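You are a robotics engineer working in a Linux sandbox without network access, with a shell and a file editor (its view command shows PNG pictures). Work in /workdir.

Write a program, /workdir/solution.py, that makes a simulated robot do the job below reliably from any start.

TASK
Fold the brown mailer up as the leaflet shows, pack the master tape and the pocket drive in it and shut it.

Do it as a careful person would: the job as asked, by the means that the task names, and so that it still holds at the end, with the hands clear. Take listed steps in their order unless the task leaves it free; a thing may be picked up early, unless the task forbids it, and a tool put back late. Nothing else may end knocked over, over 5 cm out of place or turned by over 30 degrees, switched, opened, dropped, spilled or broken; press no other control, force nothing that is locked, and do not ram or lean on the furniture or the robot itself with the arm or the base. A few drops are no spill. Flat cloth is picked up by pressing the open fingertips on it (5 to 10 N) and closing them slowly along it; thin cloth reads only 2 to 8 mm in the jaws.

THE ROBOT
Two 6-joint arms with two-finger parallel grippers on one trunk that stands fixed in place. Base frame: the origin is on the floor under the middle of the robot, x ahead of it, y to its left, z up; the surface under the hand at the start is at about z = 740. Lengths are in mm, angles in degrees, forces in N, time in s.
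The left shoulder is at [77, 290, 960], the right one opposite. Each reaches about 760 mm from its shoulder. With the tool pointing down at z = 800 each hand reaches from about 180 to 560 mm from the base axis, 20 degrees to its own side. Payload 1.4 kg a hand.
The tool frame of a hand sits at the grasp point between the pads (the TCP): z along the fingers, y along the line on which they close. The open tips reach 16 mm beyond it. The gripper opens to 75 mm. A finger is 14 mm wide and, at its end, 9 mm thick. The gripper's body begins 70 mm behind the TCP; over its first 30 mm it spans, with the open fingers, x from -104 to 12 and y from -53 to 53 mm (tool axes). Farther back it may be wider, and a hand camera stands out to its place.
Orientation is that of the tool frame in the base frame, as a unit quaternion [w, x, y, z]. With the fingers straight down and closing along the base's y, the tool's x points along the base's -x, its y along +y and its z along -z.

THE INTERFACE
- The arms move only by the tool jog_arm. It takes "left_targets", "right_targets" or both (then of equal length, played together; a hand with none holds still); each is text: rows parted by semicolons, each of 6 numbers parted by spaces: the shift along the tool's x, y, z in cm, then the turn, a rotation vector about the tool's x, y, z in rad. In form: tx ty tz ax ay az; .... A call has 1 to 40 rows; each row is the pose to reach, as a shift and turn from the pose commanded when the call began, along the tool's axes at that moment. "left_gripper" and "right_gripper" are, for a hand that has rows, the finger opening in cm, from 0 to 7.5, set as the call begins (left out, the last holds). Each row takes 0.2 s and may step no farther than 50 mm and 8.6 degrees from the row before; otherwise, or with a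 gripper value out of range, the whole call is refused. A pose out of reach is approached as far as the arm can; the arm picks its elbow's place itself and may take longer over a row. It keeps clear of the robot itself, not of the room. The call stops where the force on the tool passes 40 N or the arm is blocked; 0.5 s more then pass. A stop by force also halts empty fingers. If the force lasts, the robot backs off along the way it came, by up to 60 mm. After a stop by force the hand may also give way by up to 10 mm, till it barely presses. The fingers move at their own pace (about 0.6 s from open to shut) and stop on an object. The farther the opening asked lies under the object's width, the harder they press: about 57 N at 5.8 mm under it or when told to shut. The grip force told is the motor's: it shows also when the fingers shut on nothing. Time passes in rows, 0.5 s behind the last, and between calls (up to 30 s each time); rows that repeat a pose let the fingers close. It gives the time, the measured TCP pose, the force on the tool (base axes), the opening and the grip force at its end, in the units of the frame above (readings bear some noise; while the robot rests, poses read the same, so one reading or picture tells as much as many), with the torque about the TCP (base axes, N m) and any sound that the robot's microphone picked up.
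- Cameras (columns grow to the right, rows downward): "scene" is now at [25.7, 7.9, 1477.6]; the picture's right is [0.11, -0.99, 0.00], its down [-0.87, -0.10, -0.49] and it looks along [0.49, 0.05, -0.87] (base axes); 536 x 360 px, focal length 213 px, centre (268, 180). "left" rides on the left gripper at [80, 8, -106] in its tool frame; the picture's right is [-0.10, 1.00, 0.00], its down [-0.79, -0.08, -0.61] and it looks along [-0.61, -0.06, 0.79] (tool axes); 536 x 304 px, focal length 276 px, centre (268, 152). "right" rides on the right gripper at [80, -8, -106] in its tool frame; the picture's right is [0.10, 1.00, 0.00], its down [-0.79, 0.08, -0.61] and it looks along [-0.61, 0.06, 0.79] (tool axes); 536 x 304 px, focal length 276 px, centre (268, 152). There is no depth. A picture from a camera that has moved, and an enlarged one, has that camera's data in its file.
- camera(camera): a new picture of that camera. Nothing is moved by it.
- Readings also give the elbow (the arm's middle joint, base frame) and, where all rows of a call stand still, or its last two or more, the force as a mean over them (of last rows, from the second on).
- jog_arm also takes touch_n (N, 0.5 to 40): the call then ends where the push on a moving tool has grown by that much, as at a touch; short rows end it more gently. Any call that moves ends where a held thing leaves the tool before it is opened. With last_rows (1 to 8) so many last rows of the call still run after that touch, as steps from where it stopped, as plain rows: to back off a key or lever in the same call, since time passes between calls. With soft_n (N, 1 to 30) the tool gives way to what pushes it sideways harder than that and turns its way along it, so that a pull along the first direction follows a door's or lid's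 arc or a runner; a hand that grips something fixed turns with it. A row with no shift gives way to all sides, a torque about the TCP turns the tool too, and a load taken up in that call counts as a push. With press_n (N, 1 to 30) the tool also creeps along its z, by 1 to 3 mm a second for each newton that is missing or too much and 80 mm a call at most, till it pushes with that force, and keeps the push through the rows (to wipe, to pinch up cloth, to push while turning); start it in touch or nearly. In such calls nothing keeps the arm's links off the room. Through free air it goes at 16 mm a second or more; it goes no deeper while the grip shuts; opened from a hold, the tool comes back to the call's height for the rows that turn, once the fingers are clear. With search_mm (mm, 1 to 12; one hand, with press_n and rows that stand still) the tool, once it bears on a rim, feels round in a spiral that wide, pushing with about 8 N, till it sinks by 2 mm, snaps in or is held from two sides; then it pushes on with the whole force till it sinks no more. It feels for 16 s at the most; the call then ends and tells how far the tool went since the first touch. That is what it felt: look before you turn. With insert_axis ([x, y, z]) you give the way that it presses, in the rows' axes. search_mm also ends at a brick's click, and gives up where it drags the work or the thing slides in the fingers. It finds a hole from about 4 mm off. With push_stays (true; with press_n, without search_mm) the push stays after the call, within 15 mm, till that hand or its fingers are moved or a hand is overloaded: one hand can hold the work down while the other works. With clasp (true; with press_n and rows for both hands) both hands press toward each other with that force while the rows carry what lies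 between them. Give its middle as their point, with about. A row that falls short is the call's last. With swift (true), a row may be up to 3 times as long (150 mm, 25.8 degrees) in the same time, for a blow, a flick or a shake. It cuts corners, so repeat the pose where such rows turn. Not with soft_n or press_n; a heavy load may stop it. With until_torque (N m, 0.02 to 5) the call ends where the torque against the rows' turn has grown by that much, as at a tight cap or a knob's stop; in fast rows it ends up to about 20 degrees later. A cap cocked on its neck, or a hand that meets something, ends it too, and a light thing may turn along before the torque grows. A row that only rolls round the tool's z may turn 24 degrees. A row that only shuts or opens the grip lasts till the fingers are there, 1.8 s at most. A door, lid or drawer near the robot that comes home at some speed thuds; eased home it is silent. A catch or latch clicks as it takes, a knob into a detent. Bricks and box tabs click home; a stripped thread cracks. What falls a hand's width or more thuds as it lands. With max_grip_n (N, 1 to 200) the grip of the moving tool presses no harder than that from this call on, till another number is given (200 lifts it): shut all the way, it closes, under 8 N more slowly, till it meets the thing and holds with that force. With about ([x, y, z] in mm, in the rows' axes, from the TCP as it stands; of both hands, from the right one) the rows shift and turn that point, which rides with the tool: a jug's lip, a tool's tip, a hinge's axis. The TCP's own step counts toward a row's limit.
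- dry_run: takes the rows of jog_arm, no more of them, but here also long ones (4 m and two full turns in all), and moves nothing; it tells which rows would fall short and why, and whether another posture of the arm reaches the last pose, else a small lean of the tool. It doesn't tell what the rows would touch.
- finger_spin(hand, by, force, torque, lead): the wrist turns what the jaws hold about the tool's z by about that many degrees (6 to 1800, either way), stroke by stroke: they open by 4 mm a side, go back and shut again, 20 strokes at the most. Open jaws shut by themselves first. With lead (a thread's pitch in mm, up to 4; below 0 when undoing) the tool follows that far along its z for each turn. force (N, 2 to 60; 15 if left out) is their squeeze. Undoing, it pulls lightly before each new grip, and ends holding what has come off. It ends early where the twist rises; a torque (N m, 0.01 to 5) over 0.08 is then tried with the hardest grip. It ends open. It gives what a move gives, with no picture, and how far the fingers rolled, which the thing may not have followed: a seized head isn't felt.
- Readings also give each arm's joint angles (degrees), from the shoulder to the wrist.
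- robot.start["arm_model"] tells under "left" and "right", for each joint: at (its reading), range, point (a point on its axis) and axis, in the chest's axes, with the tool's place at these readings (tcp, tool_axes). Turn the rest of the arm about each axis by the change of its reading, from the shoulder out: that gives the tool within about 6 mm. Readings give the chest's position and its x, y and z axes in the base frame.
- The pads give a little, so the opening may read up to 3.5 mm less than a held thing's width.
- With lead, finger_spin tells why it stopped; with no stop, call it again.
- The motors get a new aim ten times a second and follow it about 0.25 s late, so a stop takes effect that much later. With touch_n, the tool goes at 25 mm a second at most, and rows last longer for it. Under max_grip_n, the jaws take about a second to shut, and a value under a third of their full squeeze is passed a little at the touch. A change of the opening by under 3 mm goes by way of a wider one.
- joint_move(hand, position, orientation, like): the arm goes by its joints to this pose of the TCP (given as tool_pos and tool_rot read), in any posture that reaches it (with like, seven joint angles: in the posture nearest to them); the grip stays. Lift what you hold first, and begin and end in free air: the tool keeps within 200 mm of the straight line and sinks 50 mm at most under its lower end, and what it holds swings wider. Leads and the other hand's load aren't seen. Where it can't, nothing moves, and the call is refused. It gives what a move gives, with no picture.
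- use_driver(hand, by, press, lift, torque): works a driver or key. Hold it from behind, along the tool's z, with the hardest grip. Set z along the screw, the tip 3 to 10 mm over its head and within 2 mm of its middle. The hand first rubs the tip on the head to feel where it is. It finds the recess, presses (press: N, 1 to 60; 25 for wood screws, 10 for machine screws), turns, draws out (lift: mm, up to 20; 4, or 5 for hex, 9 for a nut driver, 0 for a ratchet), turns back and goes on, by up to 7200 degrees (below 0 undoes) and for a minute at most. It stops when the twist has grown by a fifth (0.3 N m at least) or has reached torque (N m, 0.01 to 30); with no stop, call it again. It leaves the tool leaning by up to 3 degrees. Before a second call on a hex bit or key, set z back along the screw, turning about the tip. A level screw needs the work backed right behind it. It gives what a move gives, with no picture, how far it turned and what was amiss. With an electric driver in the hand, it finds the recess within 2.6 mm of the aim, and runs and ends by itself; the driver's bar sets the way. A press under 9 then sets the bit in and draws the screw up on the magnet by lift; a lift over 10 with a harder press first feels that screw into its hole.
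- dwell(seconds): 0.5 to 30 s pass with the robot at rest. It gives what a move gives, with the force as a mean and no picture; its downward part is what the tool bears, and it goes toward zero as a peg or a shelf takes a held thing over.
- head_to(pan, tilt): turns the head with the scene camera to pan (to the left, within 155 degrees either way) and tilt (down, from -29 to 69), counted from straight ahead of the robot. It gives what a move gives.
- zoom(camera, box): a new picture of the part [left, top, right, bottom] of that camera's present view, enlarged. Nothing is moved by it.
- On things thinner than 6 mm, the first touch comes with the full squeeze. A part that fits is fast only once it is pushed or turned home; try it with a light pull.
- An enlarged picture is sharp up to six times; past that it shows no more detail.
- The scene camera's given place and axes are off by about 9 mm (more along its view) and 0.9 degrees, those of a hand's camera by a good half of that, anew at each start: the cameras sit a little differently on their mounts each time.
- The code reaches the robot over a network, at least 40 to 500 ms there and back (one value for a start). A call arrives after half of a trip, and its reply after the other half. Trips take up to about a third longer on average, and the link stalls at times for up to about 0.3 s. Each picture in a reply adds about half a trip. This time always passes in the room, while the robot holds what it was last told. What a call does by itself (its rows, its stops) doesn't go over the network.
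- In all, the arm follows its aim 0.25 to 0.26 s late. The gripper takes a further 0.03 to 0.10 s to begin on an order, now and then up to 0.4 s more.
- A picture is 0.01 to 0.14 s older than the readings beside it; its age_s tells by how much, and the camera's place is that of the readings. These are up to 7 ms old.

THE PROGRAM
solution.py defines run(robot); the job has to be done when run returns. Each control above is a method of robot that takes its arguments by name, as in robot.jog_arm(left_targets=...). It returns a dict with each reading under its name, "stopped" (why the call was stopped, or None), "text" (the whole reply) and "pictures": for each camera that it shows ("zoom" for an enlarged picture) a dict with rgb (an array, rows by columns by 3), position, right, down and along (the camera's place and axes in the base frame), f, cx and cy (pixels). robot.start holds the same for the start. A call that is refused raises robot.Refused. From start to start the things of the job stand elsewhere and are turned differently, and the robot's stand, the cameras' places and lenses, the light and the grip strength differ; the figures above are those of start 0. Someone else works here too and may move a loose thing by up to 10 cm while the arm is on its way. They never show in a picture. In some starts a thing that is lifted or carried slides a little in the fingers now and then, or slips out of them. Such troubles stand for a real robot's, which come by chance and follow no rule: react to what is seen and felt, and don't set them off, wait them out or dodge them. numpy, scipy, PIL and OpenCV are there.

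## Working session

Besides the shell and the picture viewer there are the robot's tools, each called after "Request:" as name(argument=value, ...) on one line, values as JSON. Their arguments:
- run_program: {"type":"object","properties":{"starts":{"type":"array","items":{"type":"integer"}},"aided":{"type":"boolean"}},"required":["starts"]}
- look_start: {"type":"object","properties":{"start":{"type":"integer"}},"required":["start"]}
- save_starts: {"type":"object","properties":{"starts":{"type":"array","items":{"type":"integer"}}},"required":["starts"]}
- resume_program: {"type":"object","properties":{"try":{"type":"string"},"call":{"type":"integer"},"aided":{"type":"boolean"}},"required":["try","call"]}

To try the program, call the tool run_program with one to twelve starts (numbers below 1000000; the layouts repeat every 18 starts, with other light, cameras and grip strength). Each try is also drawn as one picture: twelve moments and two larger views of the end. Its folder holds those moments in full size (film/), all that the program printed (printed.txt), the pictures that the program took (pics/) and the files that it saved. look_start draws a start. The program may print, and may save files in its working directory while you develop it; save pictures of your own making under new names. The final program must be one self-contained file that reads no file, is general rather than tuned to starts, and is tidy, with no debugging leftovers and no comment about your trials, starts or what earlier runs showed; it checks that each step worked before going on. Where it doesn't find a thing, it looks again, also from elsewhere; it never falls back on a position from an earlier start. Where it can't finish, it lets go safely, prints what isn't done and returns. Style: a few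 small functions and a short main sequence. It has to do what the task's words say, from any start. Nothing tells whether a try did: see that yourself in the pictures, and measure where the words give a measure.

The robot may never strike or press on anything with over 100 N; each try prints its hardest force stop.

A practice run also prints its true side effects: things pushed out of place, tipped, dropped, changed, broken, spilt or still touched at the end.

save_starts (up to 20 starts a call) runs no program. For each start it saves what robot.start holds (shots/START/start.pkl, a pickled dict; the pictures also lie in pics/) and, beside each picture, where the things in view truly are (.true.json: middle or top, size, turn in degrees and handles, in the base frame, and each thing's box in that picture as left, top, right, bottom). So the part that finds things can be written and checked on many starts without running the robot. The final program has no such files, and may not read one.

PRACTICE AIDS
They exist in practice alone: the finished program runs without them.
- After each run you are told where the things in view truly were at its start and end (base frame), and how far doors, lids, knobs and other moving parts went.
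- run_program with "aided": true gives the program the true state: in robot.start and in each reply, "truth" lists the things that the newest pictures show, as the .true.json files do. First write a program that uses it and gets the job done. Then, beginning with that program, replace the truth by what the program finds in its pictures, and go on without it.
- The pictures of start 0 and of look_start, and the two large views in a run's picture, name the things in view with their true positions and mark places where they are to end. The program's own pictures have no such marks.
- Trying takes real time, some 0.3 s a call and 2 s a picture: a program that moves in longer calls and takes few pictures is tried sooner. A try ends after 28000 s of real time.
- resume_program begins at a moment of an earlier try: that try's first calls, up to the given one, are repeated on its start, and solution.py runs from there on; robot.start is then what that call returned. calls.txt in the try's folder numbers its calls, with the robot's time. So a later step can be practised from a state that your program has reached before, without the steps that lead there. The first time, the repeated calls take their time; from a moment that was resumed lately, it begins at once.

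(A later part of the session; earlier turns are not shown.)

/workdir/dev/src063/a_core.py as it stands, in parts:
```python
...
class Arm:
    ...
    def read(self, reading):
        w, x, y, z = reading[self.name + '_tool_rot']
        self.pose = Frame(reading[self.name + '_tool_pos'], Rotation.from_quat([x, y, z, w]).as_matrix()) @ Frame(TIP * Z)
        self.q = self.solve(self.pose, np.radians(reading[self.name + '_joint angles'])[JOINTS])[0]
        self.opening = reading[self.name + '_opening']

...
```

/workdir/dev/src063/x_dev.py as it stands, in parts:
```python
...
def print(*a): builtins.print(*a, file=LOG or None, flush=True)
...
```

```bash
cd /workdir; cat src/m_job.py; cat src/c_see.py
```

```text
SHOULDER_PLATE = vec(20, 0, 850) + CUBE * (160, 400, 3)
HEAD_POSES = (0, 62), (0, 60), (8, 56), (-8, 66)


class Job:
    """The robot, and what it knows of the mailer."""

    def __init__(self, robot):
        self.robot = robot
        self.hands = Hands(robot)
        self.box = Frame((380, 0, 740), turn(Z, -90))  # the mailer's frame; till it is found, only a frame to move the hands in
        self.angle = dict.fromkeys(list(PANELS)[1:], 0.)
        self.items = {}  # the frame under the middle of each item
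        self.table = None
        self.gripping = set()  # the hands that grip the mailer
        self.scene = None  # the latest whole picture of the scene camera
        self.scene_mount = Frame()  # from where that camera is told to sit to where it does
        self.views = {side: [] for side in NAME}  # the hands' views of the flat blank

    def go(self, side, *way, **options):
        return self.hands.move({side: way}, self.box, **options)

    def both(self, ways, **options):
        return self.hands.move(ways, self.box, **options)

    def now(self, side):
        return self.box.inverse() @ self.hands.arm[side].true_pose()

    def scene_picture(self, around=None):
        """A picture of the whole scene, or one enlarged to show these points."""
        if around is None:
            picture = self.scene = Picture(self.hands.note(self.robot.camera(camera='scene'))['pictures']['scene'])
        else:
            pixels, size = self.scene.project(self.scene.camera.inverse()(around)), vec(536, 360)
            half = size * np.clip(((pixels.max(axis=0) - pixels.min(axis=0)) / size).max(), 1 / 6, 1) / 2
            middle = np.clip((pixels.max(axis=0) + pixels.min(axis=0)) / 2, half, size - half)
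            reply = self.robot.zoom(camera='scene', box=np.r_[middle - half, middle + half].tolist())
            picture = Picture(self.hands.note(reply)['pictures']['zoom'])
        picture.camera = picture.camera @ self.scene_mount
        picture.block([SHOULDER_PLATE, *self.hands.arm[1].parts(), *self.hands.arm[-1].parts()])
        return picture

    def hand_picture(self, side):
        arm = self.hands.arm[side]
        picture = Picture(self.hands.note(self.robot.camera(camera=arm.name))['pictures'][arm.name])
        picture.camera = arm.true_pose() @ arm.pose.inverse() @ picture.camera @ arm.mount
        picture.block(arm.fingers() + self.hands.arm[-side].parts())
        return picture

    def panels(self, box=None, angle=None):
        return [(box or self.box) @ frame for frame in panel_frames(angle or self.angle).values()]

    def close_up(self, margin=25, changes=({},)):
        """An enlarged picture of the mailer, wide enough for it with each of these changes of its angles."""
        points = np.concatenate([self.box(corners({**self.angle, **change})) for change in changes])
        return self.scene_picture((points[:, None] + CUBE * (margin, margin, 0)).reshape(-1, 3))


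def shifted(box, values):
    """The mailer's frame after a slide and a turn on the table."""
    return box @ Frame((values[0], values[1], 0), turn(Z, values[2]))


def look_for_blank(job):
    """Finds the flat blank anywhere on the table, and gives the close-up of it."""
    job.box = find_blank(job.scene_picture(), job.box.p[2])
    picture = job.close_up()
    values, edges = fit(picture, lambda v: picture.seen(job.panels(shifted(job.box, v))), np.zeros(3), vec(20, 20, 5), (14, 8, 4, 2))
    job.box = shifted(job.box, values)
    if (edges.weight > .25).mean() < .4:
        raise Failed('the flat mailer is not to be seen')
    return picture


VIEWS = [((40, -20, 130), 15, 0, 0), ((20, 0, 80), 35, 0, 0), ((40, -20, 90), 25, 0, 75),  # places and stances of a hand
         ((70, -60, 90), 0, 25, 30), ((90, -70, 80), 0, -12, -15)]


def view_blank(job, side):
    """Notes where a hand's camera truly is, by its picture of the flat blank."""
    arm, picture = job.hands.arm[side], job.hand_picture(side)
    frames = picture.seen(job.panels())
    try:
        values = vec(0, 0, 0, *aim_camera(picture, frames))
        values, edges = fit(picture, lambda v: [nudge(v) @ f for f in frames], values, vec(15, 15, 15, 5, 5, 5), (20, 14, 10, 6, 3, 2))
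    except Failed:
        return
    told = arm.true_pose().inverse() @ picture.camera @ arm.mount.inverse()
    found = (edges.weight > .25)
    say('view', side, len(found), found.mean().round(2), values)
    if found.sum() > 70 and found.mean() > .55:
        seen = job.box.inverse() @ picture.camera @ nudge(values).inverse()
        job.views[side].append((picture, arm.q - FLEX * arm.trail(), told, seen))


def calibrate(job):
    """Finds the errors of both arms' joints and of all three cameras' mounts from the views of the blank."""
    apex = vec(4.7, 39.9, 0) * [(1, 1, 1), (1, -1, 1)]
    tips = {}
    for side, views in job.views.items():
        if len(views) < 3:
            raise Failed('the %s hand does not see the mailer' % NAME[side])
        picture, _, told, _ = views[0]
        tips[side] = find_fingertips([view[0] for view in views], picture.project(told.inverse()(apex)))

    def misses(values):
        box, rows = shifted(Frame(values[3] * Z) @ job.box, values), []
        for side, own in zip(NAME, values[4:].reshape(2, -1)):
            offset, mount, shift = np.split(own, (6, 12))
            for picture, q, told, seen in job.views[side]:
                hand_by_eye = box @ seen @ (told @ nudge(mount)).inverse()
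                gap = (Frame(shift) @ job.hands.arm[side].links(q + np.radians(offset))[0]).inverse() @ hand_by_eye
                rows += [gap.p, 3 * np.degrees(rotvec(gap.R))]
            rows += list(2 * (picture.project((told @ nudge(mount)).inverse()(apex)) - tips[side]))
        return np.concatenate(rows)

    values, spread = np.zeros(34), np.r_[15, 15, 1.5, 2, [.6, .5, .6, 3, 2, 2, 4, 4, 6, .35, .35, .35, 12, 12, 5] * 2]
    for tolerance in (30, 8, 3):
        values = adjust(misses, values, spread, tolerance, .6)
    say('calibrated', values, 'rms', np.sqrt(np.mean(misses(values) ** 2)).round(2))
    for side, own in zip(NAME, values[4:].reshape(2, -1)):
        arm = job.hands.arm[side]
        arm.offset, arm.mount, arm.shift = np.radians(own[:6]), nudge(own[6:12]), own[12:]
        arm.aim = arm.true_pose()
    return shifted(Frame(values[3] * Z) @ job.box, values)


def learn_errors(job):
    """Shows the flat blank to both hands' cameras, and sets the arms and the scene camera right by it."""
    before = job.box
    stand = Frame(np.clip(job.box(MIDDLE), (320, -60, 0), (400, 110, 2000)), turn(Z, -90))
    job.views = {side: [] for side in NAME}
    for side in NAME:
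        for point, *stance in VIEWS:
            job.hands.move({side: [at(vec(*point) * (side, 1, 1), hand(side, *stance))] * 3}, stand, speed=200, grip=75)
            view_blank(job, side)
        make_way(job, side)
    make_way(job, *NAME, high=True)
    picture = look_for_blank(job)
    if before.gap(job.box)[0] > 3:
        raise Failed('the flat mailer does not lie still')
    frames, true_box = picture.seen(job.panels()), calibrate(job)
    edges = Edges(picture, frames)
    edges.match(frames, 2)
    job.box = true_box
    frames = picture.seen(job.panels())
    values = np.zeros(6)
    for tolerance in (30, 5, 1):
        values = adjust(lambda v: edges.misses([nudge(v) @ f for f in frames]), values, vec(7, 7, 10, .7, .7, .7), tolerance)
    job.scene_mount = job.scene_mount @ nudge(values).inverse()
    say('scene', values)


def round_lid(job, side, goal):
    """The way to a pose: over the top, if the lid stands in between."""
    now = job.now(side)
    low, high = np.minimum(now.p, goal.p), np.maximum(now.p, goal.p)
    between = job.angle['back wall'] > 30 and low[1] < 0 and high[1] > 90 and low[2] < 240
    return [at((*pose.p[:2], 245), pose.R) for pose in (now, goal) if between] + [at(goal.p, goal.R)]


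def make_way(job, *sides, high=False):
    """Takes hands out of the scene camera's sight of the mailer, or high up, of the whole table."""
    stand = job.box.inverse() @ Frame((380, 0, job.box.p[2]), turn(Z, -90))
    point, stance = (vec(275, -30, 330), (0, 50, 15)) if high else (vec(270, -70, 190), (20, 0, 30))
    goals = {side: Frame(point * (side, 1, 1), hand(side, *stance)) for side in sides}
    job.both({side: round_lid(job, side, stand @ goal) for side, goal in goals.items()}, speed=220)
    job.hands.recover()


def survey(job):
    """Finds the blank, learns the errors of the arms and cameras, and maps the table."""
    for pan, tilt in HEAD_POSES:
        job.hands.note(job.robot.head_to(pan=pan, tilt=tilt))
        try:
            make_way(job, *NAME, high=True)
            look_for_blank(job)
            make_way(job, *NAME)
            learn_errors(job)
            job.table = Table(job.scene_picture(), job.box)
            return
        except Failed as failure:
            print('Setback:', failure)
            report(job, 'FAILED %s' % failure)
            trouble = failure
    raise trouble


def family(names):
    """The numbers of these panels and of all that hang on them."""
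    names = set(names)
    for name, panel in PANELS.items():
        if panel[0] in names:
            names.add(name)
    return [i for i, name in enumerate(PANELS) if name in names]


def likely_places(job, picture, unsure, reach):
    """Slides and turns the model on the table. Gives the three places
    where the panels whose angles are known suit the picture best."""
    slides = np.mgrid[-reach:reach + 1:4, -reach:reach + 1:4].reshape(2, -1).T
    tried, best = [], []
    for yaw in np.arange(-(reach // 8), reach // 8 + 1) * 3:
        frames = [picture.seen(job.panels(shifted(job.box, (*slide, yaw)))) for slide in ((0, 0), (1, 0), (0, 1))]
        edges = Edges(picture, frames[0])
        edges.keep(~np.isin(edges.panel, family(unsure)))
        drift = np.stack([edges.pixels(f) - edges.pixels(frames[0]) for f in frames[1:]], axis=1)
        score = edges.score(frames[0], slides @ drift, 2.5).sum(axis=0)
        tried += [(score[i], *slides[i], yaw) for i in score.argsort()[-30:]]
    for _, *place in sorted(tried, reverse=True):
        if all(np.abs(np.subtract(place, other))[:2].max() > 4 for other in best):
            best.append(place)
    return [shifted(job.box, place) for place in best[:3]]


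def guesses(name, low, high):
    """The angles to try for a crease. Those of a side flap go together: it is either latched, or has sprung back."""
    if 'outer' not in name:
        return [{name: angle} for angle in np.arange(low, high + 1, 2 if name == 'back wall' else 4)]
    shapes = [(outer, bend, bend) for outer in range(low, high + 1, 6) for bend in range(0, outer + 25, 8)]
    return [dict(zip(side_parts(1 if 'right' in name else -1), shape)) for shape in (*shapes, (90, 90, 90))]


def search_angle(job, picture, choices, unsure):
    """Keeps the choice of angles that suits the picture best."""
    def merit(choice):
        frames = picture.seen(job.panels(angle={**job.angle, **choice}))
        edges = Edges(picture, frames)
        edges.keep(~np.isin(edges.panel, family(unsure)))
        return (edges.score(frames, np.linspace(-2, 2, 3)[:, None] * edges.normal[:, None], 1.2).max(axis=1) - .5).sum()
    job.angle.update(max(choices, key=merit))


def look(job, unsure=None):
    """Measures the mailer's place and all its angles. Unsure gives a range for those that may have changed much."""
    unsure, known, results = unsure or {}, (job.box, job.angle), [(0, None, None)]
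    for reach in 24, 112:
        picture = job.close_up(reach + 20, [{name: ends[i] for name, ends in unsure.items()} for i in (0, 1)])
        for box in likely_places(job, picture, unsure, reach):
            job.box, job.angle = box, dict(known[1])
            with suppress(Failed):
                results.append((measure(job, picture, unsure), job.box, job.angle))
                job.fit = results[-1][0]; looked(job, picture)
            job.box, job.angle = known
            share, box, angle = max(results, key=lambda result: result[0])
            if share > .84:
                break
        if share > .7:
            break
    if share < .55:
        raise Failed('the mailer is not to be made out')
    job.box, job.angle = box, angle


def look_well(job, unsure=None):
    """Looks at the mailer; if need be again, with the hands high up and the head turned."""
    for pan, tilt in HEAD_POSES[1:]:
        with suppress(Failed):
            return look(job, unsure)
        make_way(job, *NAME, high=True)
        job.hands.note(job.robot.head_to(pan=pan, tilt=tilt))
        job.scene_picture()
    look(job, unsure)


def measure(job, picture, unsure):
    """Fits the model to a picture, and gives the share of its edges that are found."""
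    for i, (name, ends) in enumerate(unsure.items()):
        search_angle(job, picture, guesses(name, *ends), list(unsure)[i + 1:])
    names, start = list(job.angle), vec(*job.angle.values())

    def frames_for(values):
        return picture.seen(job.panels(shifted(job.box, values), dict(zip(names, start + values[3:]))))
    spread = np.r_[4, 4, 2, np.where(np.abs(start) > 3, 5., 1.5)]
    values, edges = fit(picture, frames_for, np.zeros(len(spread)), spread, (8, 5, 3))
    job.box, job.angle = shifted(job.box, values), dict(zip(names, start + values[3:]))
    job.angle['front wall'] = min(job.angle['front wall'], 90)  # it never rests leaning in
    return (edges.weight > .25).mean()


class Picture:
    """A camera's picture and the camera's place as it is told."""

    def __init__(self, data):
        self.rgb = np.float32(data['rgb'])
        axes = np.array([data['right'], data['down'], data['along']], float).T
        self.camera = Frame(data['position'], Rotation.from_matrix(axes).as_matrix())
        self.f, self.centre = data['f'], vec(data['cx'], data['cy']) - .5
        self.free = np.ones(self.rgb.shape[:2], np.float32)  # 0 where the robot is in the way
        self.slopes = {}
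        self.brown = np.log((self.rgb[..., 0] + 10) / (self.rgb[..., 2] + 10))  # low on the table, highest on upright card
        self.light = np.log(self.rgb.mean(axis=2) + 10)

    def project(self, points):
        """The pixels of points that are given in the camera's frame."""
        return self.centre + self.f * points[..., :2] / np.maximum(points[..., 2:], 10)

    def seen(self, frames):
        return [self.camera.inverse() @ frame for frame in frames]

    def block(self, hulls):
        """Marks what lies behind these parts of the robot as hidden."""
        for points in map(self.camera.inverse(), hulls):
            if points[:, 2].min() > 15:
                cv2.fillConvexPoly(self.free, cv2.convexHull(np.int32(self.project(points))), 0)

    def on_plane(self, pixels, height):
        """Where the rays through these pixels meet a level plane."""
        rays = np.insert((pixels - self.centre) / self.f, 2, 1, axis=-1) @ self.camera.R.T
        return self.camera.p + rays * (height - self.camera.p[2]) / rays[..., 2:]

    def contrast(self, pixels, normals, blur):
        """How strongly the card's brown, or else its brightness, falls off at the pixels, along the normals."""
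        if blur not in self.slopes:
            smooth = cv2.GaussianBlur(np.dstack([self.brown, .3 * self.light]), (0, 0), blur)
            self.slopes[blur] = [cv2.Sobel(smooth, -1, *order) * self.free[..., None] * blur / 3.2 for order in ((1, 0), (0, 1))]
        dx, dy = (sample(slope, pixels) for slope in self.slopes[blur])
        across, along = -dx * normals[..., :1] - dy * normals[..., 1:], dx * normals[..., 1:] - dy * normals[..., :1]
        return np.tanh(np.maximum(across - .7 * np.abs(along), 0).max(axis=-1) / .25)


def sample(image, pixels):
    flat = np.float32(pixels).reshape(len(pixels), -1, 2)
    return cv2.remap(image, flat, None, cv2.INTER_LINEAR).reshape(pixels.shape[:-1] + image.shape[2:])


def nudge(values):
    """The frame for a shift in mm and a turn in degrees."""
    return Frame(values[:3], turn(np.radians(values[3:6])))


class Edges:
    """The points on the mailer's edges that a camera should see. The frames take the panels into the camera's frame."""

    def __init__(self, picture, frames):
        self.picture = picture
        eyes = np.array([frame.inverse().p for frame in frames])[EDGE_PANEL] - EDGE_POINT
        face, rim = 1.5 * np.sign(eyes[:, 2:]) * Z, CUT & ((eyes * EDGE_NORMAL).sum(axis=1) > 0)
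        self.panel, self.point = EDGE_PANEL, EDGE_POINT + np.where(rim[:, None], -face, face)
        points = self.place(frames)
        pixels = picture.project(points)
        along, out = (picture.project(self.place(frames, step)) - pixels for step in (np.cross(EDGE_NORMAL, Z), EDGE_NORMAL))
        self.normal = along[:, ::-1] * (1, -1) / (np.linalg.norm(along, axis=1)[:, None] + 1e-9)
        self.normal *= np.sign((self.normal * out).sum(axis=1))[:, None]
        axes = np.array([picture.camera.R @ frame.R[:, 2] for frame in frames])
        own, other = axes[EDGE_PANEL], axes[EDGE_BEYOND]
        outline = (other * (points @ picture.camera.R.T)).sum(axis=1) * face[:, 2] > 0
        crease = ((own * other).sum(axis=1) < .8) & (outline | (np.abs(own[:, 2]) < np.abs(other[:, 2]) - .3))
        self.keep((CUT | crease) & (points[:, 2] > 40) & (sample(picture.free, pixels) > .5) & ~hidden(points, np.zeros(3), frames)
                  & (np.linalg.norm(along, axis=1) * points[:, 2] > .35 * picture.f))

    def keep(self, chosen):
        self.panel, self.point, self.normal = self.panel[chosen], self.point[chosen], self.normal[chosen]

    def place(self, frames, step=0):
        R, p = np.array([f.R for f in frames]), np.array([f.p for f in frames])
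        return np.einsum('nij,nj->ni', R[self.panel], self.point + step) + p[self.panel]

    def pixels(self, frames):
        return self.picture.project(self.place(frames))

    def score(self, frames, shifts, blur):
        """For each point and each shift of it in the picture, how well it lies on an edge."""
        return self.picture.contrast(self.pixels(frames)[:, None] + shifts, self.normal[:, None], blur)

    def match(self, frames, reach):
        """Looks for the edges in the picture, across their run."""
        steps = np.linspace(-reach, reach, 49)
        score = self.score(frames, steps[:, None] * self.normal[:, None], max(.8, reach / 8))
        best = (score * (1 - .4 * (steps / reach) ** 2)).argmax(axis=1)
        self.found = self.pixels(frames) + steps[best, None] * self.normal
        self.weight = score[np.arange(len(best)), best] * (np.abs(steps[best]) < reach)

    def misses(self, frames):
        return ((self.pixels(frames) - self.found) * self.normal).sum(axis=1) * self.weight


def adjust(misses, values, spread, tolerance, trust=None):
    """Robust least squares, where each value is thought to lie within its spread of zero."""
    for _ in range(5):
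        miss = misses(values)
        J = np.array([(misses(values + step) - miss) / .01 for step in np.eye(len(values)) * .01]).T
        weight = .3 / (1 + (miss / tolerance) ** 2) ** 2 / (trust or tolerance) ** 2
        values = values - np.linalg.solve(J.T * weight @ J + np.diag(spread ** -2.), J.T * weight @ miss + values / spread ** 2)
    return values


def fit(picture, frames_for, values, spread, reaches):
    """Changes the values till the model lies on the picture's edges. Gives them, and the edges."""
    for reach in reaches:
        edges = Edges(picture, frames_for(values))
        if len(edges.panel) < 20:
            raise Failed('the mailer is out of sight')
        edges.match(frames_for(values), reach)
        values = adjust(lambda v: edges.misses(frames_for(v)), values, spread, reach / 3)
    return values, edges


def aim_camera(picture, frames, reach=44):
    """The turn of the camera, in degrees, that roughly lays the model on the picture."""
    shifts = np.mgrid[-reach:reach + 1:2, -reach:reach + 1:2].reshape(2, -1).T
    best = (-1, None)
    for roll in range(-6, 7, 2):
        rolled = [Frame(R=turn(Z, roll)) @ frame for frame in frames]
        score = Edges(picture, rolled).score(rolled, shifts, 3).sum(axis=0)
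        u, v = np.degrees(shifts[score.argmax()] / picture.f) * .85
        best = max(best, (score.max(), (-v, u, roll)))
    return best[1]


def find_blank(picture, table):
    """The frame of the flat blank, from a search of the whole table."""
    grid = np.mgrid[50:800:4, -450:550:4].transpose(1, 2, 0)
    pixels = picture.project(picture.camera.inverse()(np.insert(grid, 2, table + 3, axis=2)))
    smooth = cv2.GaussianBlur(sample(picture.brown, pixels), (0, 0), 1.2)
    free = cv2.erode(sample(picture.free, pixels), np.ones((5, 5)))
    slope = np.array([cv2.Sobel(smooth, -1, *order) * free for order in ((0, 1), (1, 0))])
    slope /= np.linalg.norm(slope, axis=0) + .2
    best = (-np.inf,)
    for yaw in range(0, 360, 3):
        kernel = np.zeros((2, 141, 141), np.float32)
        rows, columns, _ = np.int32(EDGE_POINT[CUT] @ turn(Z, yaw).T / 4 + 70.5).T
        for axis in (0, 1):
            np.add.at(kernel[axis], (rows, columns), -EDGE_NORMAL[CUT] @ turn(Z, yaw)[axis])
        score = sum(cv2.filter2D(slope[axis], -1, kernel[axis], borderType=cv2.BORDER_CONSTANT) for axis in (0, 1))
        best = max(best, (score.max(), *grid.reshape(-1, 2)[score.argmax()], yaw))
    return Frame((*best[1:3], table), turn(Z, best[3]))


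def find_fingertips(pictures, guesses):
    """The pixels of the fingertips: the top of what is dark in all the pictures, near each guess."""
    bright = np.max([p.rgb.sum(axis=2) / np.median(p.rgb.sum(axis=2)) for p in pictures], axis=0)
    tips = []
    for u, v in np.int32(guesses) - 28:
        window = cv2.resize(bright[v:v + 56, u:u + 56], None, fx=4, fy=4)
        rows, columns = np.nonzero(window < np.percentile(window, (3, 70)).mean())
        tips.append((u + (columns[rows <= rows.min() + 6].mean() + .5) / 4 - .5, v + rows.min() / 4 - .5))
    return np.array(tips)
```

```bash
cd /workdir; cat dev/w3.py; echo ------; cat dev/w1.py; echo -----; cat /tmp/tr.py; ls runs/063_start219/pics | tail -20
```

```text
exec(open('/workdir/dev/w2.py').read().split("if __name__")[0])
rng=np.random.default_rng(0)
if sys.argv[2]=='head':
  for d in sorted(glob.glob('runs/060_start*')):
    prev=''
    for l in open(d+'/log.txt'):
      m=re.match(r'look +#(\d+)',l)
      if m and (prev in('opened','tucked') or prev=='FAILED' and 'test' in pl):
        P,box,ang,T=loadp('%s/look%03d.pkl'%(d,int(m[1]))); t=T['brown mailer']
        if t['tilt']>3: continue
        off=re.search(r'err \[ *(\S+) +(\S+) *\]',next(x for x in open(d+'/log.txt') if x.startswith('look') )); 
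        b=Frame([t['centre'][0]+float(off[1]),t['centre'][1]+float(off[2]),box.p[2]],turn(Z,t['yaw']))
        j=J(P,shifted(b,rng.uniform(-1,1,3)*(4,4,2)),{**ang,'back wall':84 if prev=='opened' else 91,'tuck flap':68 if prev=='opened' else 88})
        try: look(j,{'lid':(-12,96)})
        except Failed: print('not seen',end=' ')
        print(d[14:],m[1],prev,'bw %.0f l %.0f'%(j.angle['back wall'],j.angle['lid']),'true',round(T['back wall']['now']),round(T['lid']['now']),'old' in T['lid'],flush=True)
      if not l.startswith((' ','MARK')): prev=l.split()[0]; pl=l
else:
  for f in sorted(glob.glob('runs/059_start*/side*.pkl')+glob.glob('runs/060_start*/side*.pkl')):
    P,box,ang,T=loadp(f); j=J(P,box,{**ang})
    search_angle(j,P,[{'back wall':w,'lid':l} for w in (83,91) for l in range(-12,97,4)],['tuck flap'])
    if abs(j.angle['back wall']+j.angle['lid']-T['back wall']['now']-T['lid']['now'])>6 or T['lid']['now']<25: print(f[5:],j.angle['back wall'],j.angle['lid'],'true',round(T['back wall']['now']),round(T['lid']['now']),flush=True)
------
# offline test of look(): python3 dev/w1.py FILE mode
import sys,pickle,glob,re,time,json
exec(open(sys.argv[1]).read()); cv2.setNumThreads(1)
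def loadp(f):
    rgb,free,p,R,fo,c,bp,bR,ang,T=pickle.load(open(f,'rb'))
    P=Picture(dict(rgb=rgb,right=R[:,0],down=R[:,1],along=R[:,2],position=p,f=fo,cx=c[0]+.5,cy=c[1]+.5)); P.free=np.float32(free); return P,Frame(bp,bR),ang,T
class J(Job):
    def __init__(s,P,box,ang): s.P,s.box,s.angle=P,box,dict(ang)
    def close_up(s,*a): return s.P
def looks(pat):
    for d in sorted(glob.glob(pat)):
        stage='start'; prev=''
        for l in open(d+'/log.txt'):
            if l.startswith('MARK'): stage=l.split()[1]
            m=re.match(r'look +#(\d+) fit (\S+)',l)
            if m: yield d,int(m[1]),float(m[2]),stage,prev,l
            if not l.startswith((' ','MARK')): prev=l.split()[0]
rng=np.random.default_rng(1); mode=sys.argv[2]; n=bad=0; t0=time.time()
if mode=='lid':
  for d,k,f,stage,prev,l in looks('runs/05[5-7]_start*'):
    if prev!='tucked' or f<.8: continue
    P,box,ang,T=loadp('%s/look%03d.pkl'%(d,k))
    for _ in range(3):
        a={**ang,'back wall':91,'tuck flap':88,'front wall':84,'lid':91 if 'new' in sys.argv[1] else 8}
        j=J(P,shifted(box,rng.uniform(-1,1,3)*(12,18,4)),a); look(j,{'lid':(40,96)}); n+=1
        e=box.inverse()(j.box.p)
        if np.abs(e).max()>3.5 or abs(j.angle['lid']+j.angle['back wall']-ang['lid']-ang['back wall'])>5: bad+=1; print(d[5:],k,e.round(),round(j.angle['lid']),round(ang['lid']),flush=True)
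if mode=='all':
  for i,(d,k,f,stage,prev,l) in enumerate(looks('runs/05[5-7]_start*')):
    if not .6<f<.87: continue
    P,box,ang,T=loadp('%s/look%03d.pkl'%(d,k))
    j=J(P,shifted(box,rng.uniform(-1,1,3)*(12,18,4)),ang); look(j,{'back wall':(56,100)} if stage in('back','ears','tray','packed') else {}); n+=1
    e=box.inverse()(j.box.p)
    if np.abs(e).max()>3.5: bad+=1; print(d[5:],k,stage,prev,f,e.round(),round(j.angle['back wall']),round(ang['back wall']),flush=True)
print(sys.argv[1:],bad,'of',n,'in',round(time.time()-t0),'s')
if mode=='two':
  for d,k,f,stage,prev,l in looks('runs/05[4-7]_start*'):
    if prev not in('tucked','shut') and not (stage=='wings' and prev=='FAILED'): continue
    P,box,ang,T=loadp('%s/look%03d.pkl'%(d,k)); out=[]
    for rg in (76,96),(36,68):
        j=J(P,shifted(box,rng.uniform(-1,1,3)*(2,2,1)),{**ang,'back wall':91,'tuck flap':88,'front wall':84}); s=measure(j,P,{'lid':rg}); out+=['%.2f l=%.0f'%(s,j.angle['lid'])]
    if prev!='shut': print(d[5:],k,prev,'true',T['lid']['now'],'|',' | '.join(out),flush=True)
if mode=='merit':
  for d,k,f,stage,prev,l in looks('runs/05[3-7]_start*'):
    if prev not in('tucked',): continue
    P,box,ang,T=loadp('%s/look%03d.pkl'%(d,k)); out=[]
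    L=open(d+'/log.txt').read().split('\n'); i=next(i for i,x in enumerate(L) if x+'\n'==l); h=next(x for x in L[i::-1] if x.startswith('home'))
    for rg in (76,96),(36,68):
        j=J(P,shifted(box,rng.uniform(-1,1,3)*(2,2,1)),{**ang,'back wall':91,'tuck flap':88,'front wall':84}); s=measure(j,P,{'lid':rg})
        fr=P.seen(j.panels()); E=Edges(P,fr); E.match(fr,3); sc=E.score(fr,np.zeros((1,2)),1.)[:,0]
        out+=[(len(sc),sc.mean(),(sc-.3).sum(),j.angle['lid'])]
    print(d[5:],k,'true',T['lid']['now'],'|',' | '.join('%d %.2f %.0f l=%.0f'%o for o in out),'| d %.2f'%(out[0][1]-out[1][1]),re.search(r' l=\S+',h)[0],re.search(r'R \[[^]]*\]',h)[0],flush=True)
if mode=='pre':
  rows=[]
  for d,k,f,stage,prev,l in looks('runs/05[3-7]_start*'):
    if prev not in('tucked',) or f<.6: continue
    P,box,ang,T=loadp('%s/look%03d.pkl'%(d,k)); out=[]
    for _ in range(3):
        j=J(P,shifted(box,rng.uniform(-1,1,3)*(12,18,4)),{**ang,'back wall':91,'tuck flap':88,'front wall':84,'lid':91})
        j.box=likely_places(j,P,{'lid':0},24)[0]; m={}
        for a in range(32,97,4):
            fr=P.seen(j.panels(angle={**j.angle,'lid':a})); E=Edges(P,fr)
            m[a]=(E.score(fr,np.linspace(-2,2,3)[:,None]*E.normal[:,None],1.2).max(axis=1)-.5).sum()
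        out.append((max(v for a,v in m.items() if a>72)-max(v for a,v in m.items() if a<=72), max(m,key=m.get), np.abs(box.inverse()(j.box.p)).max()))
    rows.append((T['lid']['now']>75,min(o[0] for o in out),d[5:],k,T['lid']['now'],' | '.join('%.0f l=%d e=%.0f'%o for o in out)))
  for r in sorted(rows)[:22]: print(*r[2:])
-----
import re,sys,glob
for d in sorted(glob.glob('runs/%s_start*'%sys.argv[1])):
    L=open(d+'/log.txt').read()
    pre=L.split('MARK wings')[0]
    print('==',d[-3:], [l[:45] for l in pre.split('\n') if l.startswith(('FAILED','GAVE'))])
    if 'MARK wings' not in L: continue
    out=[]
    for l in L.split('MARK wings')[1].split('\n'):
        g=lambda k:(re.search(r' %s=(-?\d+)'%k,l) or [0,'?'])[1]
        if l.startswith('AGAIN'): out.append('\n  A'+l[12:])
        elif l.startswith('stop '): out.append('| stop%s'%g('l'))
        elif l.startswith('STOPPED') and 'held' in l: pass
        elif l.startswith('push'): out.append('p%s/%s'%(g('l'),g('tf')))
        elif l.startswith('straddle'): out.append('S%s/%s op%s'%(g('l'),g('tf'),l.split()[-1]))
        elif l.startswith('opened'): out.append('O%s'%g('l'))
        elif l.startswith('tucked'): out.append('T%s+%s/%s'%(g('bw'),g('l'),g('tf')))
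        elif l.startswith('shut'): out.append('H%s+%s fw%s'%(g('bw'),g('l'),g('fw')))
        elif l.startswith('beside'): out.append('b%s(%s)'%(l.split()[1],g('l')))
        elif l.startswith(('FAILED','GAVE','STOPPED')): out.append(l.split('#')[0][:60])
        elif l.startswith('DONE'): out.append('DONE')
    print('  ',' '.join(out))
617_zoom.json
617_zoom.png
618_zoom.json
618_zoom.png
629_zoom.json
629_zoom.png
630_zoom.json
630_zoom.png
632_right.json
632_right.png
634_zoom.json
634_zoom.png
635_zoom.json
635_zoom.png
637_zoom.json
637_zoom.png
638_zoom.json
638_zoom.png
639_zoom.json
639_zoom.png
```

View /workdir/runs/063_start219/pics/632_right.png

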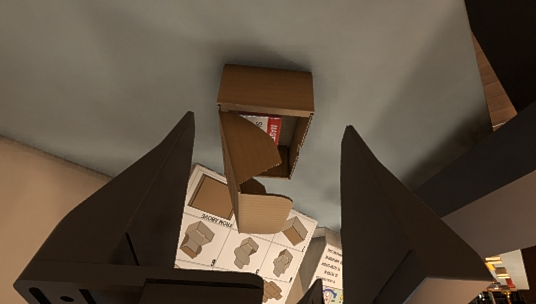

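```bash
cd /workdir; cat dev/w2.py; cat src/x_dev.py | sed -n 1,115p; ls runs/0{59,60,62,63}_start*/side*.pkl | wc -l; ls runs/063_start219/pics | grep right | tail -3
```

```text
import sys,pickle,glob,re,time,json
exec(open(sys.argv[1]).read()); cv2.setNumThreads(1)
def loadp(f):
    rgb,free,p,R,fo,c,bp,bR,ang,T=pickle.load(open(f,'rb'))
    P=Picture(dict(rgb=rgb,right=R[:,0],down=R[:,1],along=R[:,2],position=p,f=fo,cx=c[0]+.5,cy=c[1]+.5)); P.free=np.float32(free); return P,Frame(bp,bR),ang,T
class J(Job):
    def __init__(s,P,box,ang): s.P,s.box,s.angle=P,box,dict(ang)
    def close_up(s,*a): return s.P
if __name__=='__main__' and len(sys.argv)>2:
  ims=[]
  for f in sys.argv[2:]:
    P,box,ang,T=loadp(f); j=J(P,box,{**ang,'lid':T['lid']['now']}); fr=P.seen(j.panels()); im=np.uint8(P.rgb[...,::-1]*(.8+.2*P.free[...,None]))
    im=cv2.resize(im[30:230,150:400],None,fx=2,fy=2,interpolation=cv2.INTER_CUBIC)
    for u,v in Edges(P,fr).pixels(fr)[::2]:
        if 150<u<399 and 30<v<229: im[int(round(2*(v-30)+.5)),int(round(2*(u-150)+.5))]=(0,255,0)
    ims.append(im)
  cv2.imwrite('pics/s.png',np.vstack([np.hstack(ims[i:i+3]) for i in range(0,len(ims),3)]))


# ---- development helpers (truth based)
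import pickle
np.set_printoptions(precision=1, suppress=True, linewidth=200)
TRUTH, MARGIN, MARKS, CALLS = {}, {}, {}, [0]
def SIM(r): return type(r).__name__ == 'Sim'
import builtins
def print(*a): builtins.print(*a, file=LOG or None, flush=True)
LOG = None
VAR = 0
def say(*a): print(*a)
def ini(n): return ''.join(w[0] for w in n.split())
_note = Hands.note
def _dev_note(self, reply):
    CALLS[0] += 1
    for t in TRUTH.values(): t['old'] = 1
    for t in reply.get('truth') or []:
        TRUTH[t['name'].replace('brown mailer ', '')] = dict(t)
    self.last = reply if 'time_s' in reply else getattr(self, 'last', {})
    if reply.get('stopped'): print('STOPPED', reply['stopped'])
    if LOG and not reply.get('pictures'): open('replies.txt', 'a').write('#%d sent %s\n%s\n' % (CALLS[0], [a.sent(-TIP * Z).round() for a in self.arm.values()], reply['text']))
    for line in reply['text'].split('\n'):
        if not line.startswith(('time_s', 'left_', 'right_', 'chest', 'head pan', 'stops so', 'stopped', 'picture', 'left joints allow', 'right joints allow')) and line.strip() and not reply.get('pictures'): print('  TEXT#%d' % CALLS[0], line[:330])
    return _note(self, reply)
Hands.note = _dev_note
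def _dev_check(self, arm, q, miss):
    m = np.degrees(np.minimum(q - arm.limits[0], arm.limits[1] - q))
    if miss > 1 and miss >= MARGIN.get(arm.name, (0,))[0]: MARGIN[arm.name] = (round(miss), np.degrees(q).round().astype(int).tolist())
    if miss > 25: raise Failed('a pose is out of reach of the %s hand' % arm.name)
Hands.check = _dev_check
_loaded = Arm.loaded
def _dev_loaded(self, pose, push, q):
    out = _loaded(self, pose, push, q); t = np.degrees(self.forward(out[1])[1][:3].T @ push / 1000 / STIFFNESS)
    if np.abs(t).max() > 13.5: MARGIN['trail ' + self.name] = max(MARGIN.get('trail ' + self.name, 0), round(float(np.abs(t).max()), 1))
    return out
Arm.loaded = _dev_loaded
def tru(k):
    for n, t in TRUTH.items():
        if ini(n) == k and 'now' in t: return ('%.1f%s' if k.endswith('wt') else '%.0f%s') % (t['now'], '?' if 'old' in t else '')
    return '-'
def report(job, tag, names='', *sides):
    m = TRUTH.get('brown mailer'); r = job.robot
    s = '%-9s #%d t=%.0f ' % (tag, CALLS[0], job.hands.last.get('time_s', 0))
    if m: s += 'box %s %.0f/%s%s ' % (np.round(m['centre']).astype(int), m['yaw'], m['tilt'], '?' if 'old' in m else '')
    s += ' '.join('%s=%s' % (k, tru(k)) for k in names.split())
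    for side in sides:
        a = job.hands.arm[side]; s += ' %s %s F %s op %.1f' % (a.name[0].upper(), job.now(side).p, job.box.R.T @ a.force(), a.opening)
        if tag.startswith(('rock', 'stroke')): s += ' g %s lean %.1f' % (job.hands.last.get(a.name + '_grasp_force'), np.degrees(np.arcsin(job.now(side).R[2, 1])))
    if MARGIN: s += ' LIMIT %s' % MARGIN; MARGIN.clear()
    if SIM(r):
        if getattr(r, 'guard', (99,))[0] < 25: s += ' GUARD %.0f %s' % r.guard
        r.guard = (99, '')
        if r.hits: s += ' HITS ' + ', '.join('%s|%s %.0f' % (*k, v) for k, v in r.hits.items()); r.hits = {}
        if getattr(r, 'near', 0): s += ' NEAR ' + ' '.join('%s|%s' % k + ('' if k[0][2:] == 'f' else ':%.0f' % v) for k, v in sorted(r.near.items())); r.near = {}
        if getattr(r, 'showc', 0): s += ' C ' + ', '.join('%s|%s %.1f' % (*k, v) for k, v in r.contacts().items())
        if getattr(r, 'auto', 0): r.snap(tag)
    if not (SIM(r) and getattr(r, 'quiet', 0)): print(s)
def looked(job, picture=None):
    m = TRUTH.get('brown mailer')
    s = 'look      #%d fit %.2f box %s %.1f' % (CALLS[0], job.fit, job.box.p, job.box.yaw)
    if m and 'old' not in m: job.off = vec(*(job.box.p[:2] - m['centre'][:2]), job.box.p[2] - 740)
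    if m: s += ' err %s %.1f tilt %s' % (job.box.p[:2] - m['centre'][:2], wrap(job.box.yaw - m['yaw']), m['tilt'])
    if not (SIM(job.robot) and getattr(job.robot, 'quiet', 0)): print(s, ' '.join('%s=%.0f(%s)' % (ini(n), a, tru(ini(n))) for n, a in job.angle.items() if abs(a) > 4))
    if picture is not None:
        frames = picture.seen(job.panels()); im = np.uint8(picture.rgb[..., ::-1] * (.8 + .2 * picture.free[..., None]))
        for u, v in Edges(picture, frames).pixels(frames): im[int(round(v)) % 360, int(round(u)) % 536] = (0, 255, 0)
        cv2.imwrite('look%03d.png' % CALLS[0], im)
        pickle.dump((picture.rgb.astype(np.uint8), picture.free.astype(np.uint8), picture.camera.p, picture.camera.R, picture.f, picture.centre, job.box.p, job.box.R, job.angle, {k: dict(v) for k, v in TRUTH.items()}), open('look%03d.pkl' % CALLS[0], 'wb'))
_hinit = Hands.__init__
def _dev_init(self, robot):
    robot.start.setdefault('arm_model', MODEL)
    robot.start.setdefault('chest position', [0, 0, 960]); robot.start.setdefault('chest axes', np.eye(3))
    global LOG
    if not SIM(robot): LOG = open('log.txt', 'w')
    _hinit(self, robot); self.last = robot.start
Hands.__init__ = _dev_init
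def shot(job, point=(0, 0, 30), rad=150):
    if not SIM(job.robot): job.scene_picture(job.box(vec(*point) + CUBE * (rad, rad, 0)))
def hshot(job, side):
    if not SIM(job.robot): keep(job, job.hand_picture(side), 'hand')
def _pack(v): return ('F', v.p.tolist(), v.R.tolist()) if isinstance(v, Frame) else ('A', v.tolist()) if isinstance(v, np.ndarray) else ('D', {k: _pack(x) for k, x in v.items()}) if isinstance(v, dict) else ('V', float(v) if isinstance(v, np.floating) else v)
def _unpack(v): return Frame(*v[1:]) if v[0] == 'F' else np.array(v[1]) if v[0] == 'A' else {k: _unpack(x) for k, x in v[1].items()} if v[0] == 'D' else v[1]
def state(job):
    return _pack(dict(calls=CALLS[0], job={k: v for k, v in vars(job).items() if k not in ('robot', 'hands', 'scene', 'views', 'gripping', 'table')},
                      scene=job.scene and dict(camera=job.scene.camera, f=job.scene.f, centre=job.scene.centre),
                      arms={s: {k: getattr(a, k) for k in ('sent', 'aim', 'push', 'offset', 'shift', 'mount')} for s, a in job.hands.arm.items()}))
def mark(job, name):
    if SIM(job.robot): pickle.dump((job.robot.save(), state(job)), open(f'/workdir/loc/{name}.pkl', 'wb')); return
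    MARKS[name] = state(job); pickle.dump(MARKS, open('marks.pkl', 'wb')); print('MARK', name, CALLS[0])
def resumed(robot, st):
    job = Job(robot); st = _unpack(st); vars(job).update(st['job']); CALLS[0] = st['calls']
    for s, d in st['arms'].items(): vars(job.hands.arm[s]).update(d)
    if st['scene']: job.scene = Picture.__new__(Picture); vars(job.scene).update(st['scene'])
    return job
def saw(job, picture, name, score, item):
    t = TRUTH.get(name); s = 'saw       #%d %s %.2f %s %.0f' % (CALLS[0], name, score, item.p, item.yaw)
    if t: s += ' err %s %.0f tilt %s%s' % (item.p[:2] - t['centre'][:2], wrap(2 * (item.yaw - t['yaw'])) / 2, t['tilt'], '?' if 'old' in t else '')
    print(s); keep(job, picture, 'item')
def keep(job, picture, tag):
    if not SIM(job.robot): pickle.dump((picture.rgb.astype(np.uint8), picture.free.astype(np.uint8), picture.camera.p, picture.camera.R, picture.f, picture.centre, job.box.p, job.box.R, job.angle, {k: dict(v) for k, v in TRUTH.items()}), open('%s%03d.pkl' % (tag, CALLS[0]), 'wb'))
def start_up(robot):
    if STATE: return resumed(robot, STATE)
    if SIM(robot): return resume(robot, os.environ['M']) if 'M' in os.environ else fresh(robot)
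    job = Job(robot)
    survey(job)
    look(job); keep(job, job.scene, 'scene')
    pickle.dump(vars(job.table), open('table.pkl', 'wb'))
    return job
def run(robot):
    job = None
    try: job = start_up(robot); main(job); print('DONE')
    except (Failed, robot.Refused) as e:
        print('GAVE UP', type(e).__name__, e)
        if job: withdraw(job)
123
615_right.png
632_right.json
632_right.pngls: cannot access 'runs/063_start*/side*.pkl': No such file or directory
```

```bash
cd /workdir; cat > /tmp/fs.py <<'E'
import re,glob
rows=[]
for d in sorted(glob.glob('runs/0[56][0239]_start*')):
    if d[5:8] not in('059','060','062','063'): continue
    L=open(d+'/log.txt').read().split('\n')
    for i,l in enumerate(L):
        if l.startswith('beside'):
            def block(rng):
                out=[];seen=False
                for j in rng:
                    if L[j].startswith('look'): seen=True; out.append(L[j])
                    elif seen and not L[j].startswith(' '): break
                return out
            b=block(range(i-1,0,-1)); a=block(range(i+1,len(L)))
            def best(B):
                x=max(B,key=lambda s:float(s.split()[3])); m=re.search(r' l=(-?\d+)',x); return float(x.split()[3]),int(m[1]) if m else 0
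            if not a or not b: continue
            t=int(re.search(r' l=(-?\d+)',l)[1]); rows.append((t,int(l.split()[1]),*best(b),*best(a),d[5:]))
print(len(rows))
print('true side | head fit, lid | after fit, lid')
for r in sorted(rows):
    if r[0]<85 or r[4]<.8 or r[4]<r[2]-.03 or r[3]<80: print('%3d %3d | %.2f %3d | %.2f %3d %s'%r)
import numpy as np
print(np.percentile([r[4] for r in rows if r[0]>=85],[0,5,25,50,75,100]))
E
python3 /tmp/fs.py
```

```text
157
true side | head fit, lid | after fit, lid
 -5  96 | 0.77  48 | 0.65  93 060_start203
 -1  96 | 0.87   0 | 0.70  92 059_start1027
  0   0 | 0.85   0 | 0.88   0 059_start1023
  0   0 | 0.87   0 | 0.87   0 059_start1030
  0   0 | 0.88   0 | 0.87   0 059_start1013
  0   0 | 0.88   0 | 0.89   0 059_start1025
  0   0 | 0.91   0 | 0.93   0 059_start1029
  0   0 | 0.93   0 | 0.92   0 059_start1024
  0   4 | 0.87   0 | 0.88   0 059_start1020
  0   4 | 0.87   0 | 0.88   7 059_start1028
  0   4 | 0.88   0 | 0.87   6 059_start1021
  0  96 | 0.86   0 | 0.73  93 059_start1027
  1   0 | 0.88   0 | 0.89   0 059_start1022
  3  96 | 0.90   0 | 0.66  97 059_start1009
 14  92 | 0.85  28 | 0.77  91 059_start1009
 14  96 | 0.75  91 | 0.72  94 059_start1027
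 18  16 | 0.86  37 | 0.89  15 059_start1027
 18  20 | 0.90  31 | 0.89  19 062_start216
 18  20 | 0.91  28 | 0.84  19 063_start216
 18  20 | 0.93  29 | 0.93  20 062_start217
 18  92 | 0.89  25 | 0.65  90 063_start219
 19  16 | 0.87  60 | 0.84  15 059_start1009
 19  20 | 0.91  32 | 0.89  19 062_start230
 19  20 | 0.92  32 | 0.91  20 063_start233
 19  92 | 0.86  32 | 0.59  91 063_start219
 20  20 | 0.94  31 | 0.90  20 060_start199
 20  20 | 0.94  32 | 0.93  20 062_start233
 20  24 | 0.87  31 | 0.76  22 062_start219
 20  24 | 0.92  36 | 0.81  24 062_start217
 27  28 | 0.89  61 | 0.94  29 060_start206
 28  32 | 0.86  26 | 0.76  29 060_start204
 29  28 | 0.85  34 | 0.94  29 060_start203
 30  36 | 0.82  47 | 0.77  34 062_start222
 31  36 | 0.75  40 | 0.83  36 062_start222
 31  36 | 0.87  49 | 0.79  36 062_start222
 37  40 | 0.87  45 | 0.85  38 062_start231
 38  40 | 0.85  50 | 0.87  37 060_start203
 38  40 | 0.90  38 | 0.88  37 063_start232
 38  44 | 0.87  51 | 0.89  42 062_start220
 38  48 | 0.85  50 | 0.86  48 059_start1025
 38  56 | 0.77  52 | 0.77  55 059_start1020
 39  40 | 0.86  51 | 0.95  37 062_start225
 39  40 | 0.90  40 | 0.90  38 063_start224
 39  44 | 0.82  40 | 0.80  39 060_start204
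 39  44 | 0.84  48 | 0.89  41 062_start223
 39  44 | 0.86  51 | 0.92  42 062_start228
 39  44 | 0.87  51 | 0.95  42 063_start228
 39  48 | 0.86  47 | 0.83  47 059_start1025
 40  40 | 0.87  50 | 0.96  38 063_start227
 40  44 | 0.97  40 | 0.95  40 063_start229
 40  48 | 0.89  42 | 0.81  50 062_start222
 41  44 | 0.84  51 | 0.93  39 060_start213
 41  44 | 0.88  42 | 0.95  40 060_start215
 41  44 | 0.89  42 | 0.98  40 062_start227
 41  44 | 0.92  45 | 0.91  43 059_start1013
 41  48 | 0.95  44 | 0.86  49 060_start204
 42  36 | 0.88  42 | 0.86  39 062_start227
 42  40 | 0.88  43 | 0.91  42 059_start1025
 42  40 | 0.90  41 | 0.91  41 059_start1025
 42  40 | 0.91  40 | 0.92  41 059_start1025
 42  40 | 0.91  40 | 0.92  41 059_start1025
 42  40 | 0.91  41 | 0.91  41 059_start1025
 42  40 | 0.91  42 | 0.91  41 059_start1025
 42  44 | 0.85  51 | 0.97  39 063_start226
 42  44 | 0.96  41 | 0.91  42 059_start1027
 42  44 | 0.97  42 | 0.95  41 060_start211
 43  44 | 0.95  41 | 0.95  41 059_start1023
 43  44 | 0.95  45 | 0.95  43 063_start218
 44  44 | 0.86  55 | 0.95  42 062_start227
 46  44 | 0.95  45 | 0.97  45 059_start1027
 47  48 | 0.79  56 | 0.82  48 059_start1013
 47  48 | 0.84  48 | 0.82  48 059_start1013
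 47  48 | 0.84  49 | 0.83  49 059_start1013
 47  48 | 0.84  49 | 0.84  49 059_start1013
 47  48 | 0.85  51 | 0.82  50 059_start1013
 47  48 | 0.86  48 | 0.82  48 059_start1013
 47  48 | 0.87  61 | 0.97  45 060_start206
 47  48 | 0.88  49 | 0.86  48 059_start1023
 47  48 | 0.91  52 | 0.82  51 059_start1013
 48  48 | 0.89  51 | 0.90  46 060_start203
 48  48 | 0.90  51 | 0.80  47 060_start215
 48  48 | 0.93  51 | 0.93  49 059_start1027
 48  48 | 0.94  47 | 0.93  47 059_start1027
 48  48 | 0.94  48 | 0.93  48 059_start1027
 48  52 | 0.86  54 | 0.78  53 060_start204
 49  52 | 0.92  49 | 0.92  46 060_start211
 50  52 | 0.84  62 | 0.96  48 060_start206
 50  52 | 0.88  54 | 0.90  49 060_start215
 50  52 | 0.90  54 | 0.86  49 060_start215
 50  56 | 0.84  54 | 0.82  55 060_start204
 52  52 | 0.77  30 | 0.91  50 062_start227
 52  52 | 0.81  60 | 0.84  54 059_start1020
 52  52 | 0.84  54 | 0.84  54 059_start1020
 52  52 | 0.87  55 | 0.85  54 059_start1020
 52  52 | 0.89  56 | 0.89  50 060_start203
 52  52 | 0.95  54 | 0.97  51 060_start206
 53  52 | 0.83  53 | 0.94  51 062_start227
 53  52 | 0.94  52 | 0.93  51 062_start227
 63  64 | 0.81  64 | 0.96  62 063_start221
 84  88 | 0.78  78 | 0.75  85 063_start222
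 85  92 | 0.87  72 | 0.85  86 063_start218
 88  96 | 0.88  74 | 0.95  86 063_start226
 91  92 | 0.84  90 | 0.72  91 060_start201
 91  92 | 0.92  90 | 0.81  89 062_start223
 91  92 | 0.92  91 | 0.81  90 063_start232
 91  92 | 0.94  91 | 0.81  91 063_start221
 91  92 | 0.96  88 | 0.86  88 060_start199
 91  92 | 0.96  89 | 0.87  88 063_start233
 91  96 | 0.91  92 | 0.85  92 062_start220
 91  96 | 0.93  90 | 0.82  90 060_start214
 91  96 | 0.94  91 | 0.84  91 060_start208
 91  96 | 0.95  91 | 0.91  89 059_start1028
 91  96 | 0.96  89 | 0.87  92 062_start225
 91  96 | 0.98  90 | 0.82  93 060_start210
 92  88 | 0.95  84 | 0.91  85 059_start1009
 92  92 | 0.86  67 | 0.88  91 060_start208
 92  92 | 0.90  91 | 0.85  91 059_start1029
 92  92 | 0.91  92 | 0.84  91 062_start220
 92  92 | 0.92  64 | 0.80  91 060_start200
 92  92 | 0.93  63 | 0.88  88 062_start225
 92  92 | 0.93  64 | 0.84  88 063_start227
 92  92 | 0.93  64 | 0.84  91 063_start232
 92  92 | 0.93  67 | 0.85  92 062_start228
 92  92 | 0.93  93 | 0.80  94 062_start228
 92  92 | 0.93  93 | 0.89  94 063_start221
 92  92 | 0.94  61 | 0.87  88 062_start223
 92  92 | 0.94  62 | 0.88  88 063_start233
 92  92 | 0.94  91 | 0.79  92 060_start200
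 92  92 | 0.95  62 | 0.84  90 063_start229
 92  96 | 0.88  62 | 0.81  90 060_start201
 92  96 | 0.92  90 | 0.81  90 063_start229
 92  96 | 0.94  61 | 0.84  91 060_start214
 93  92 | 0.85  67 | 0.95  89 060_start199
 93  92 | 0.87  25 | 0.80  94 063_start222
 93  92 | 0.97  91 | 0.81  90 063_start227
 93  92 | 0.97  93 | 0.92  93 063_start224
 94  92 | 0.92  93 | 0.84  92 063_start228
 94  92 | 0.94  97 | 0.89  99 063_start218
 94  92 | 0.97  93 | 0.89  92 063_start224
 95  92 | 0.84  75 | 0.84  98 063_start216
 95  92 | 0.98  93 | 0.90  92 063_start228
 96  96 | 0.87  81 | 0.80  96 063_start216
 97  92 | 0.95  95 | 0.89  90 060_start211
[0.72 0.8  0.84 0.87 0.91 0.97]
```

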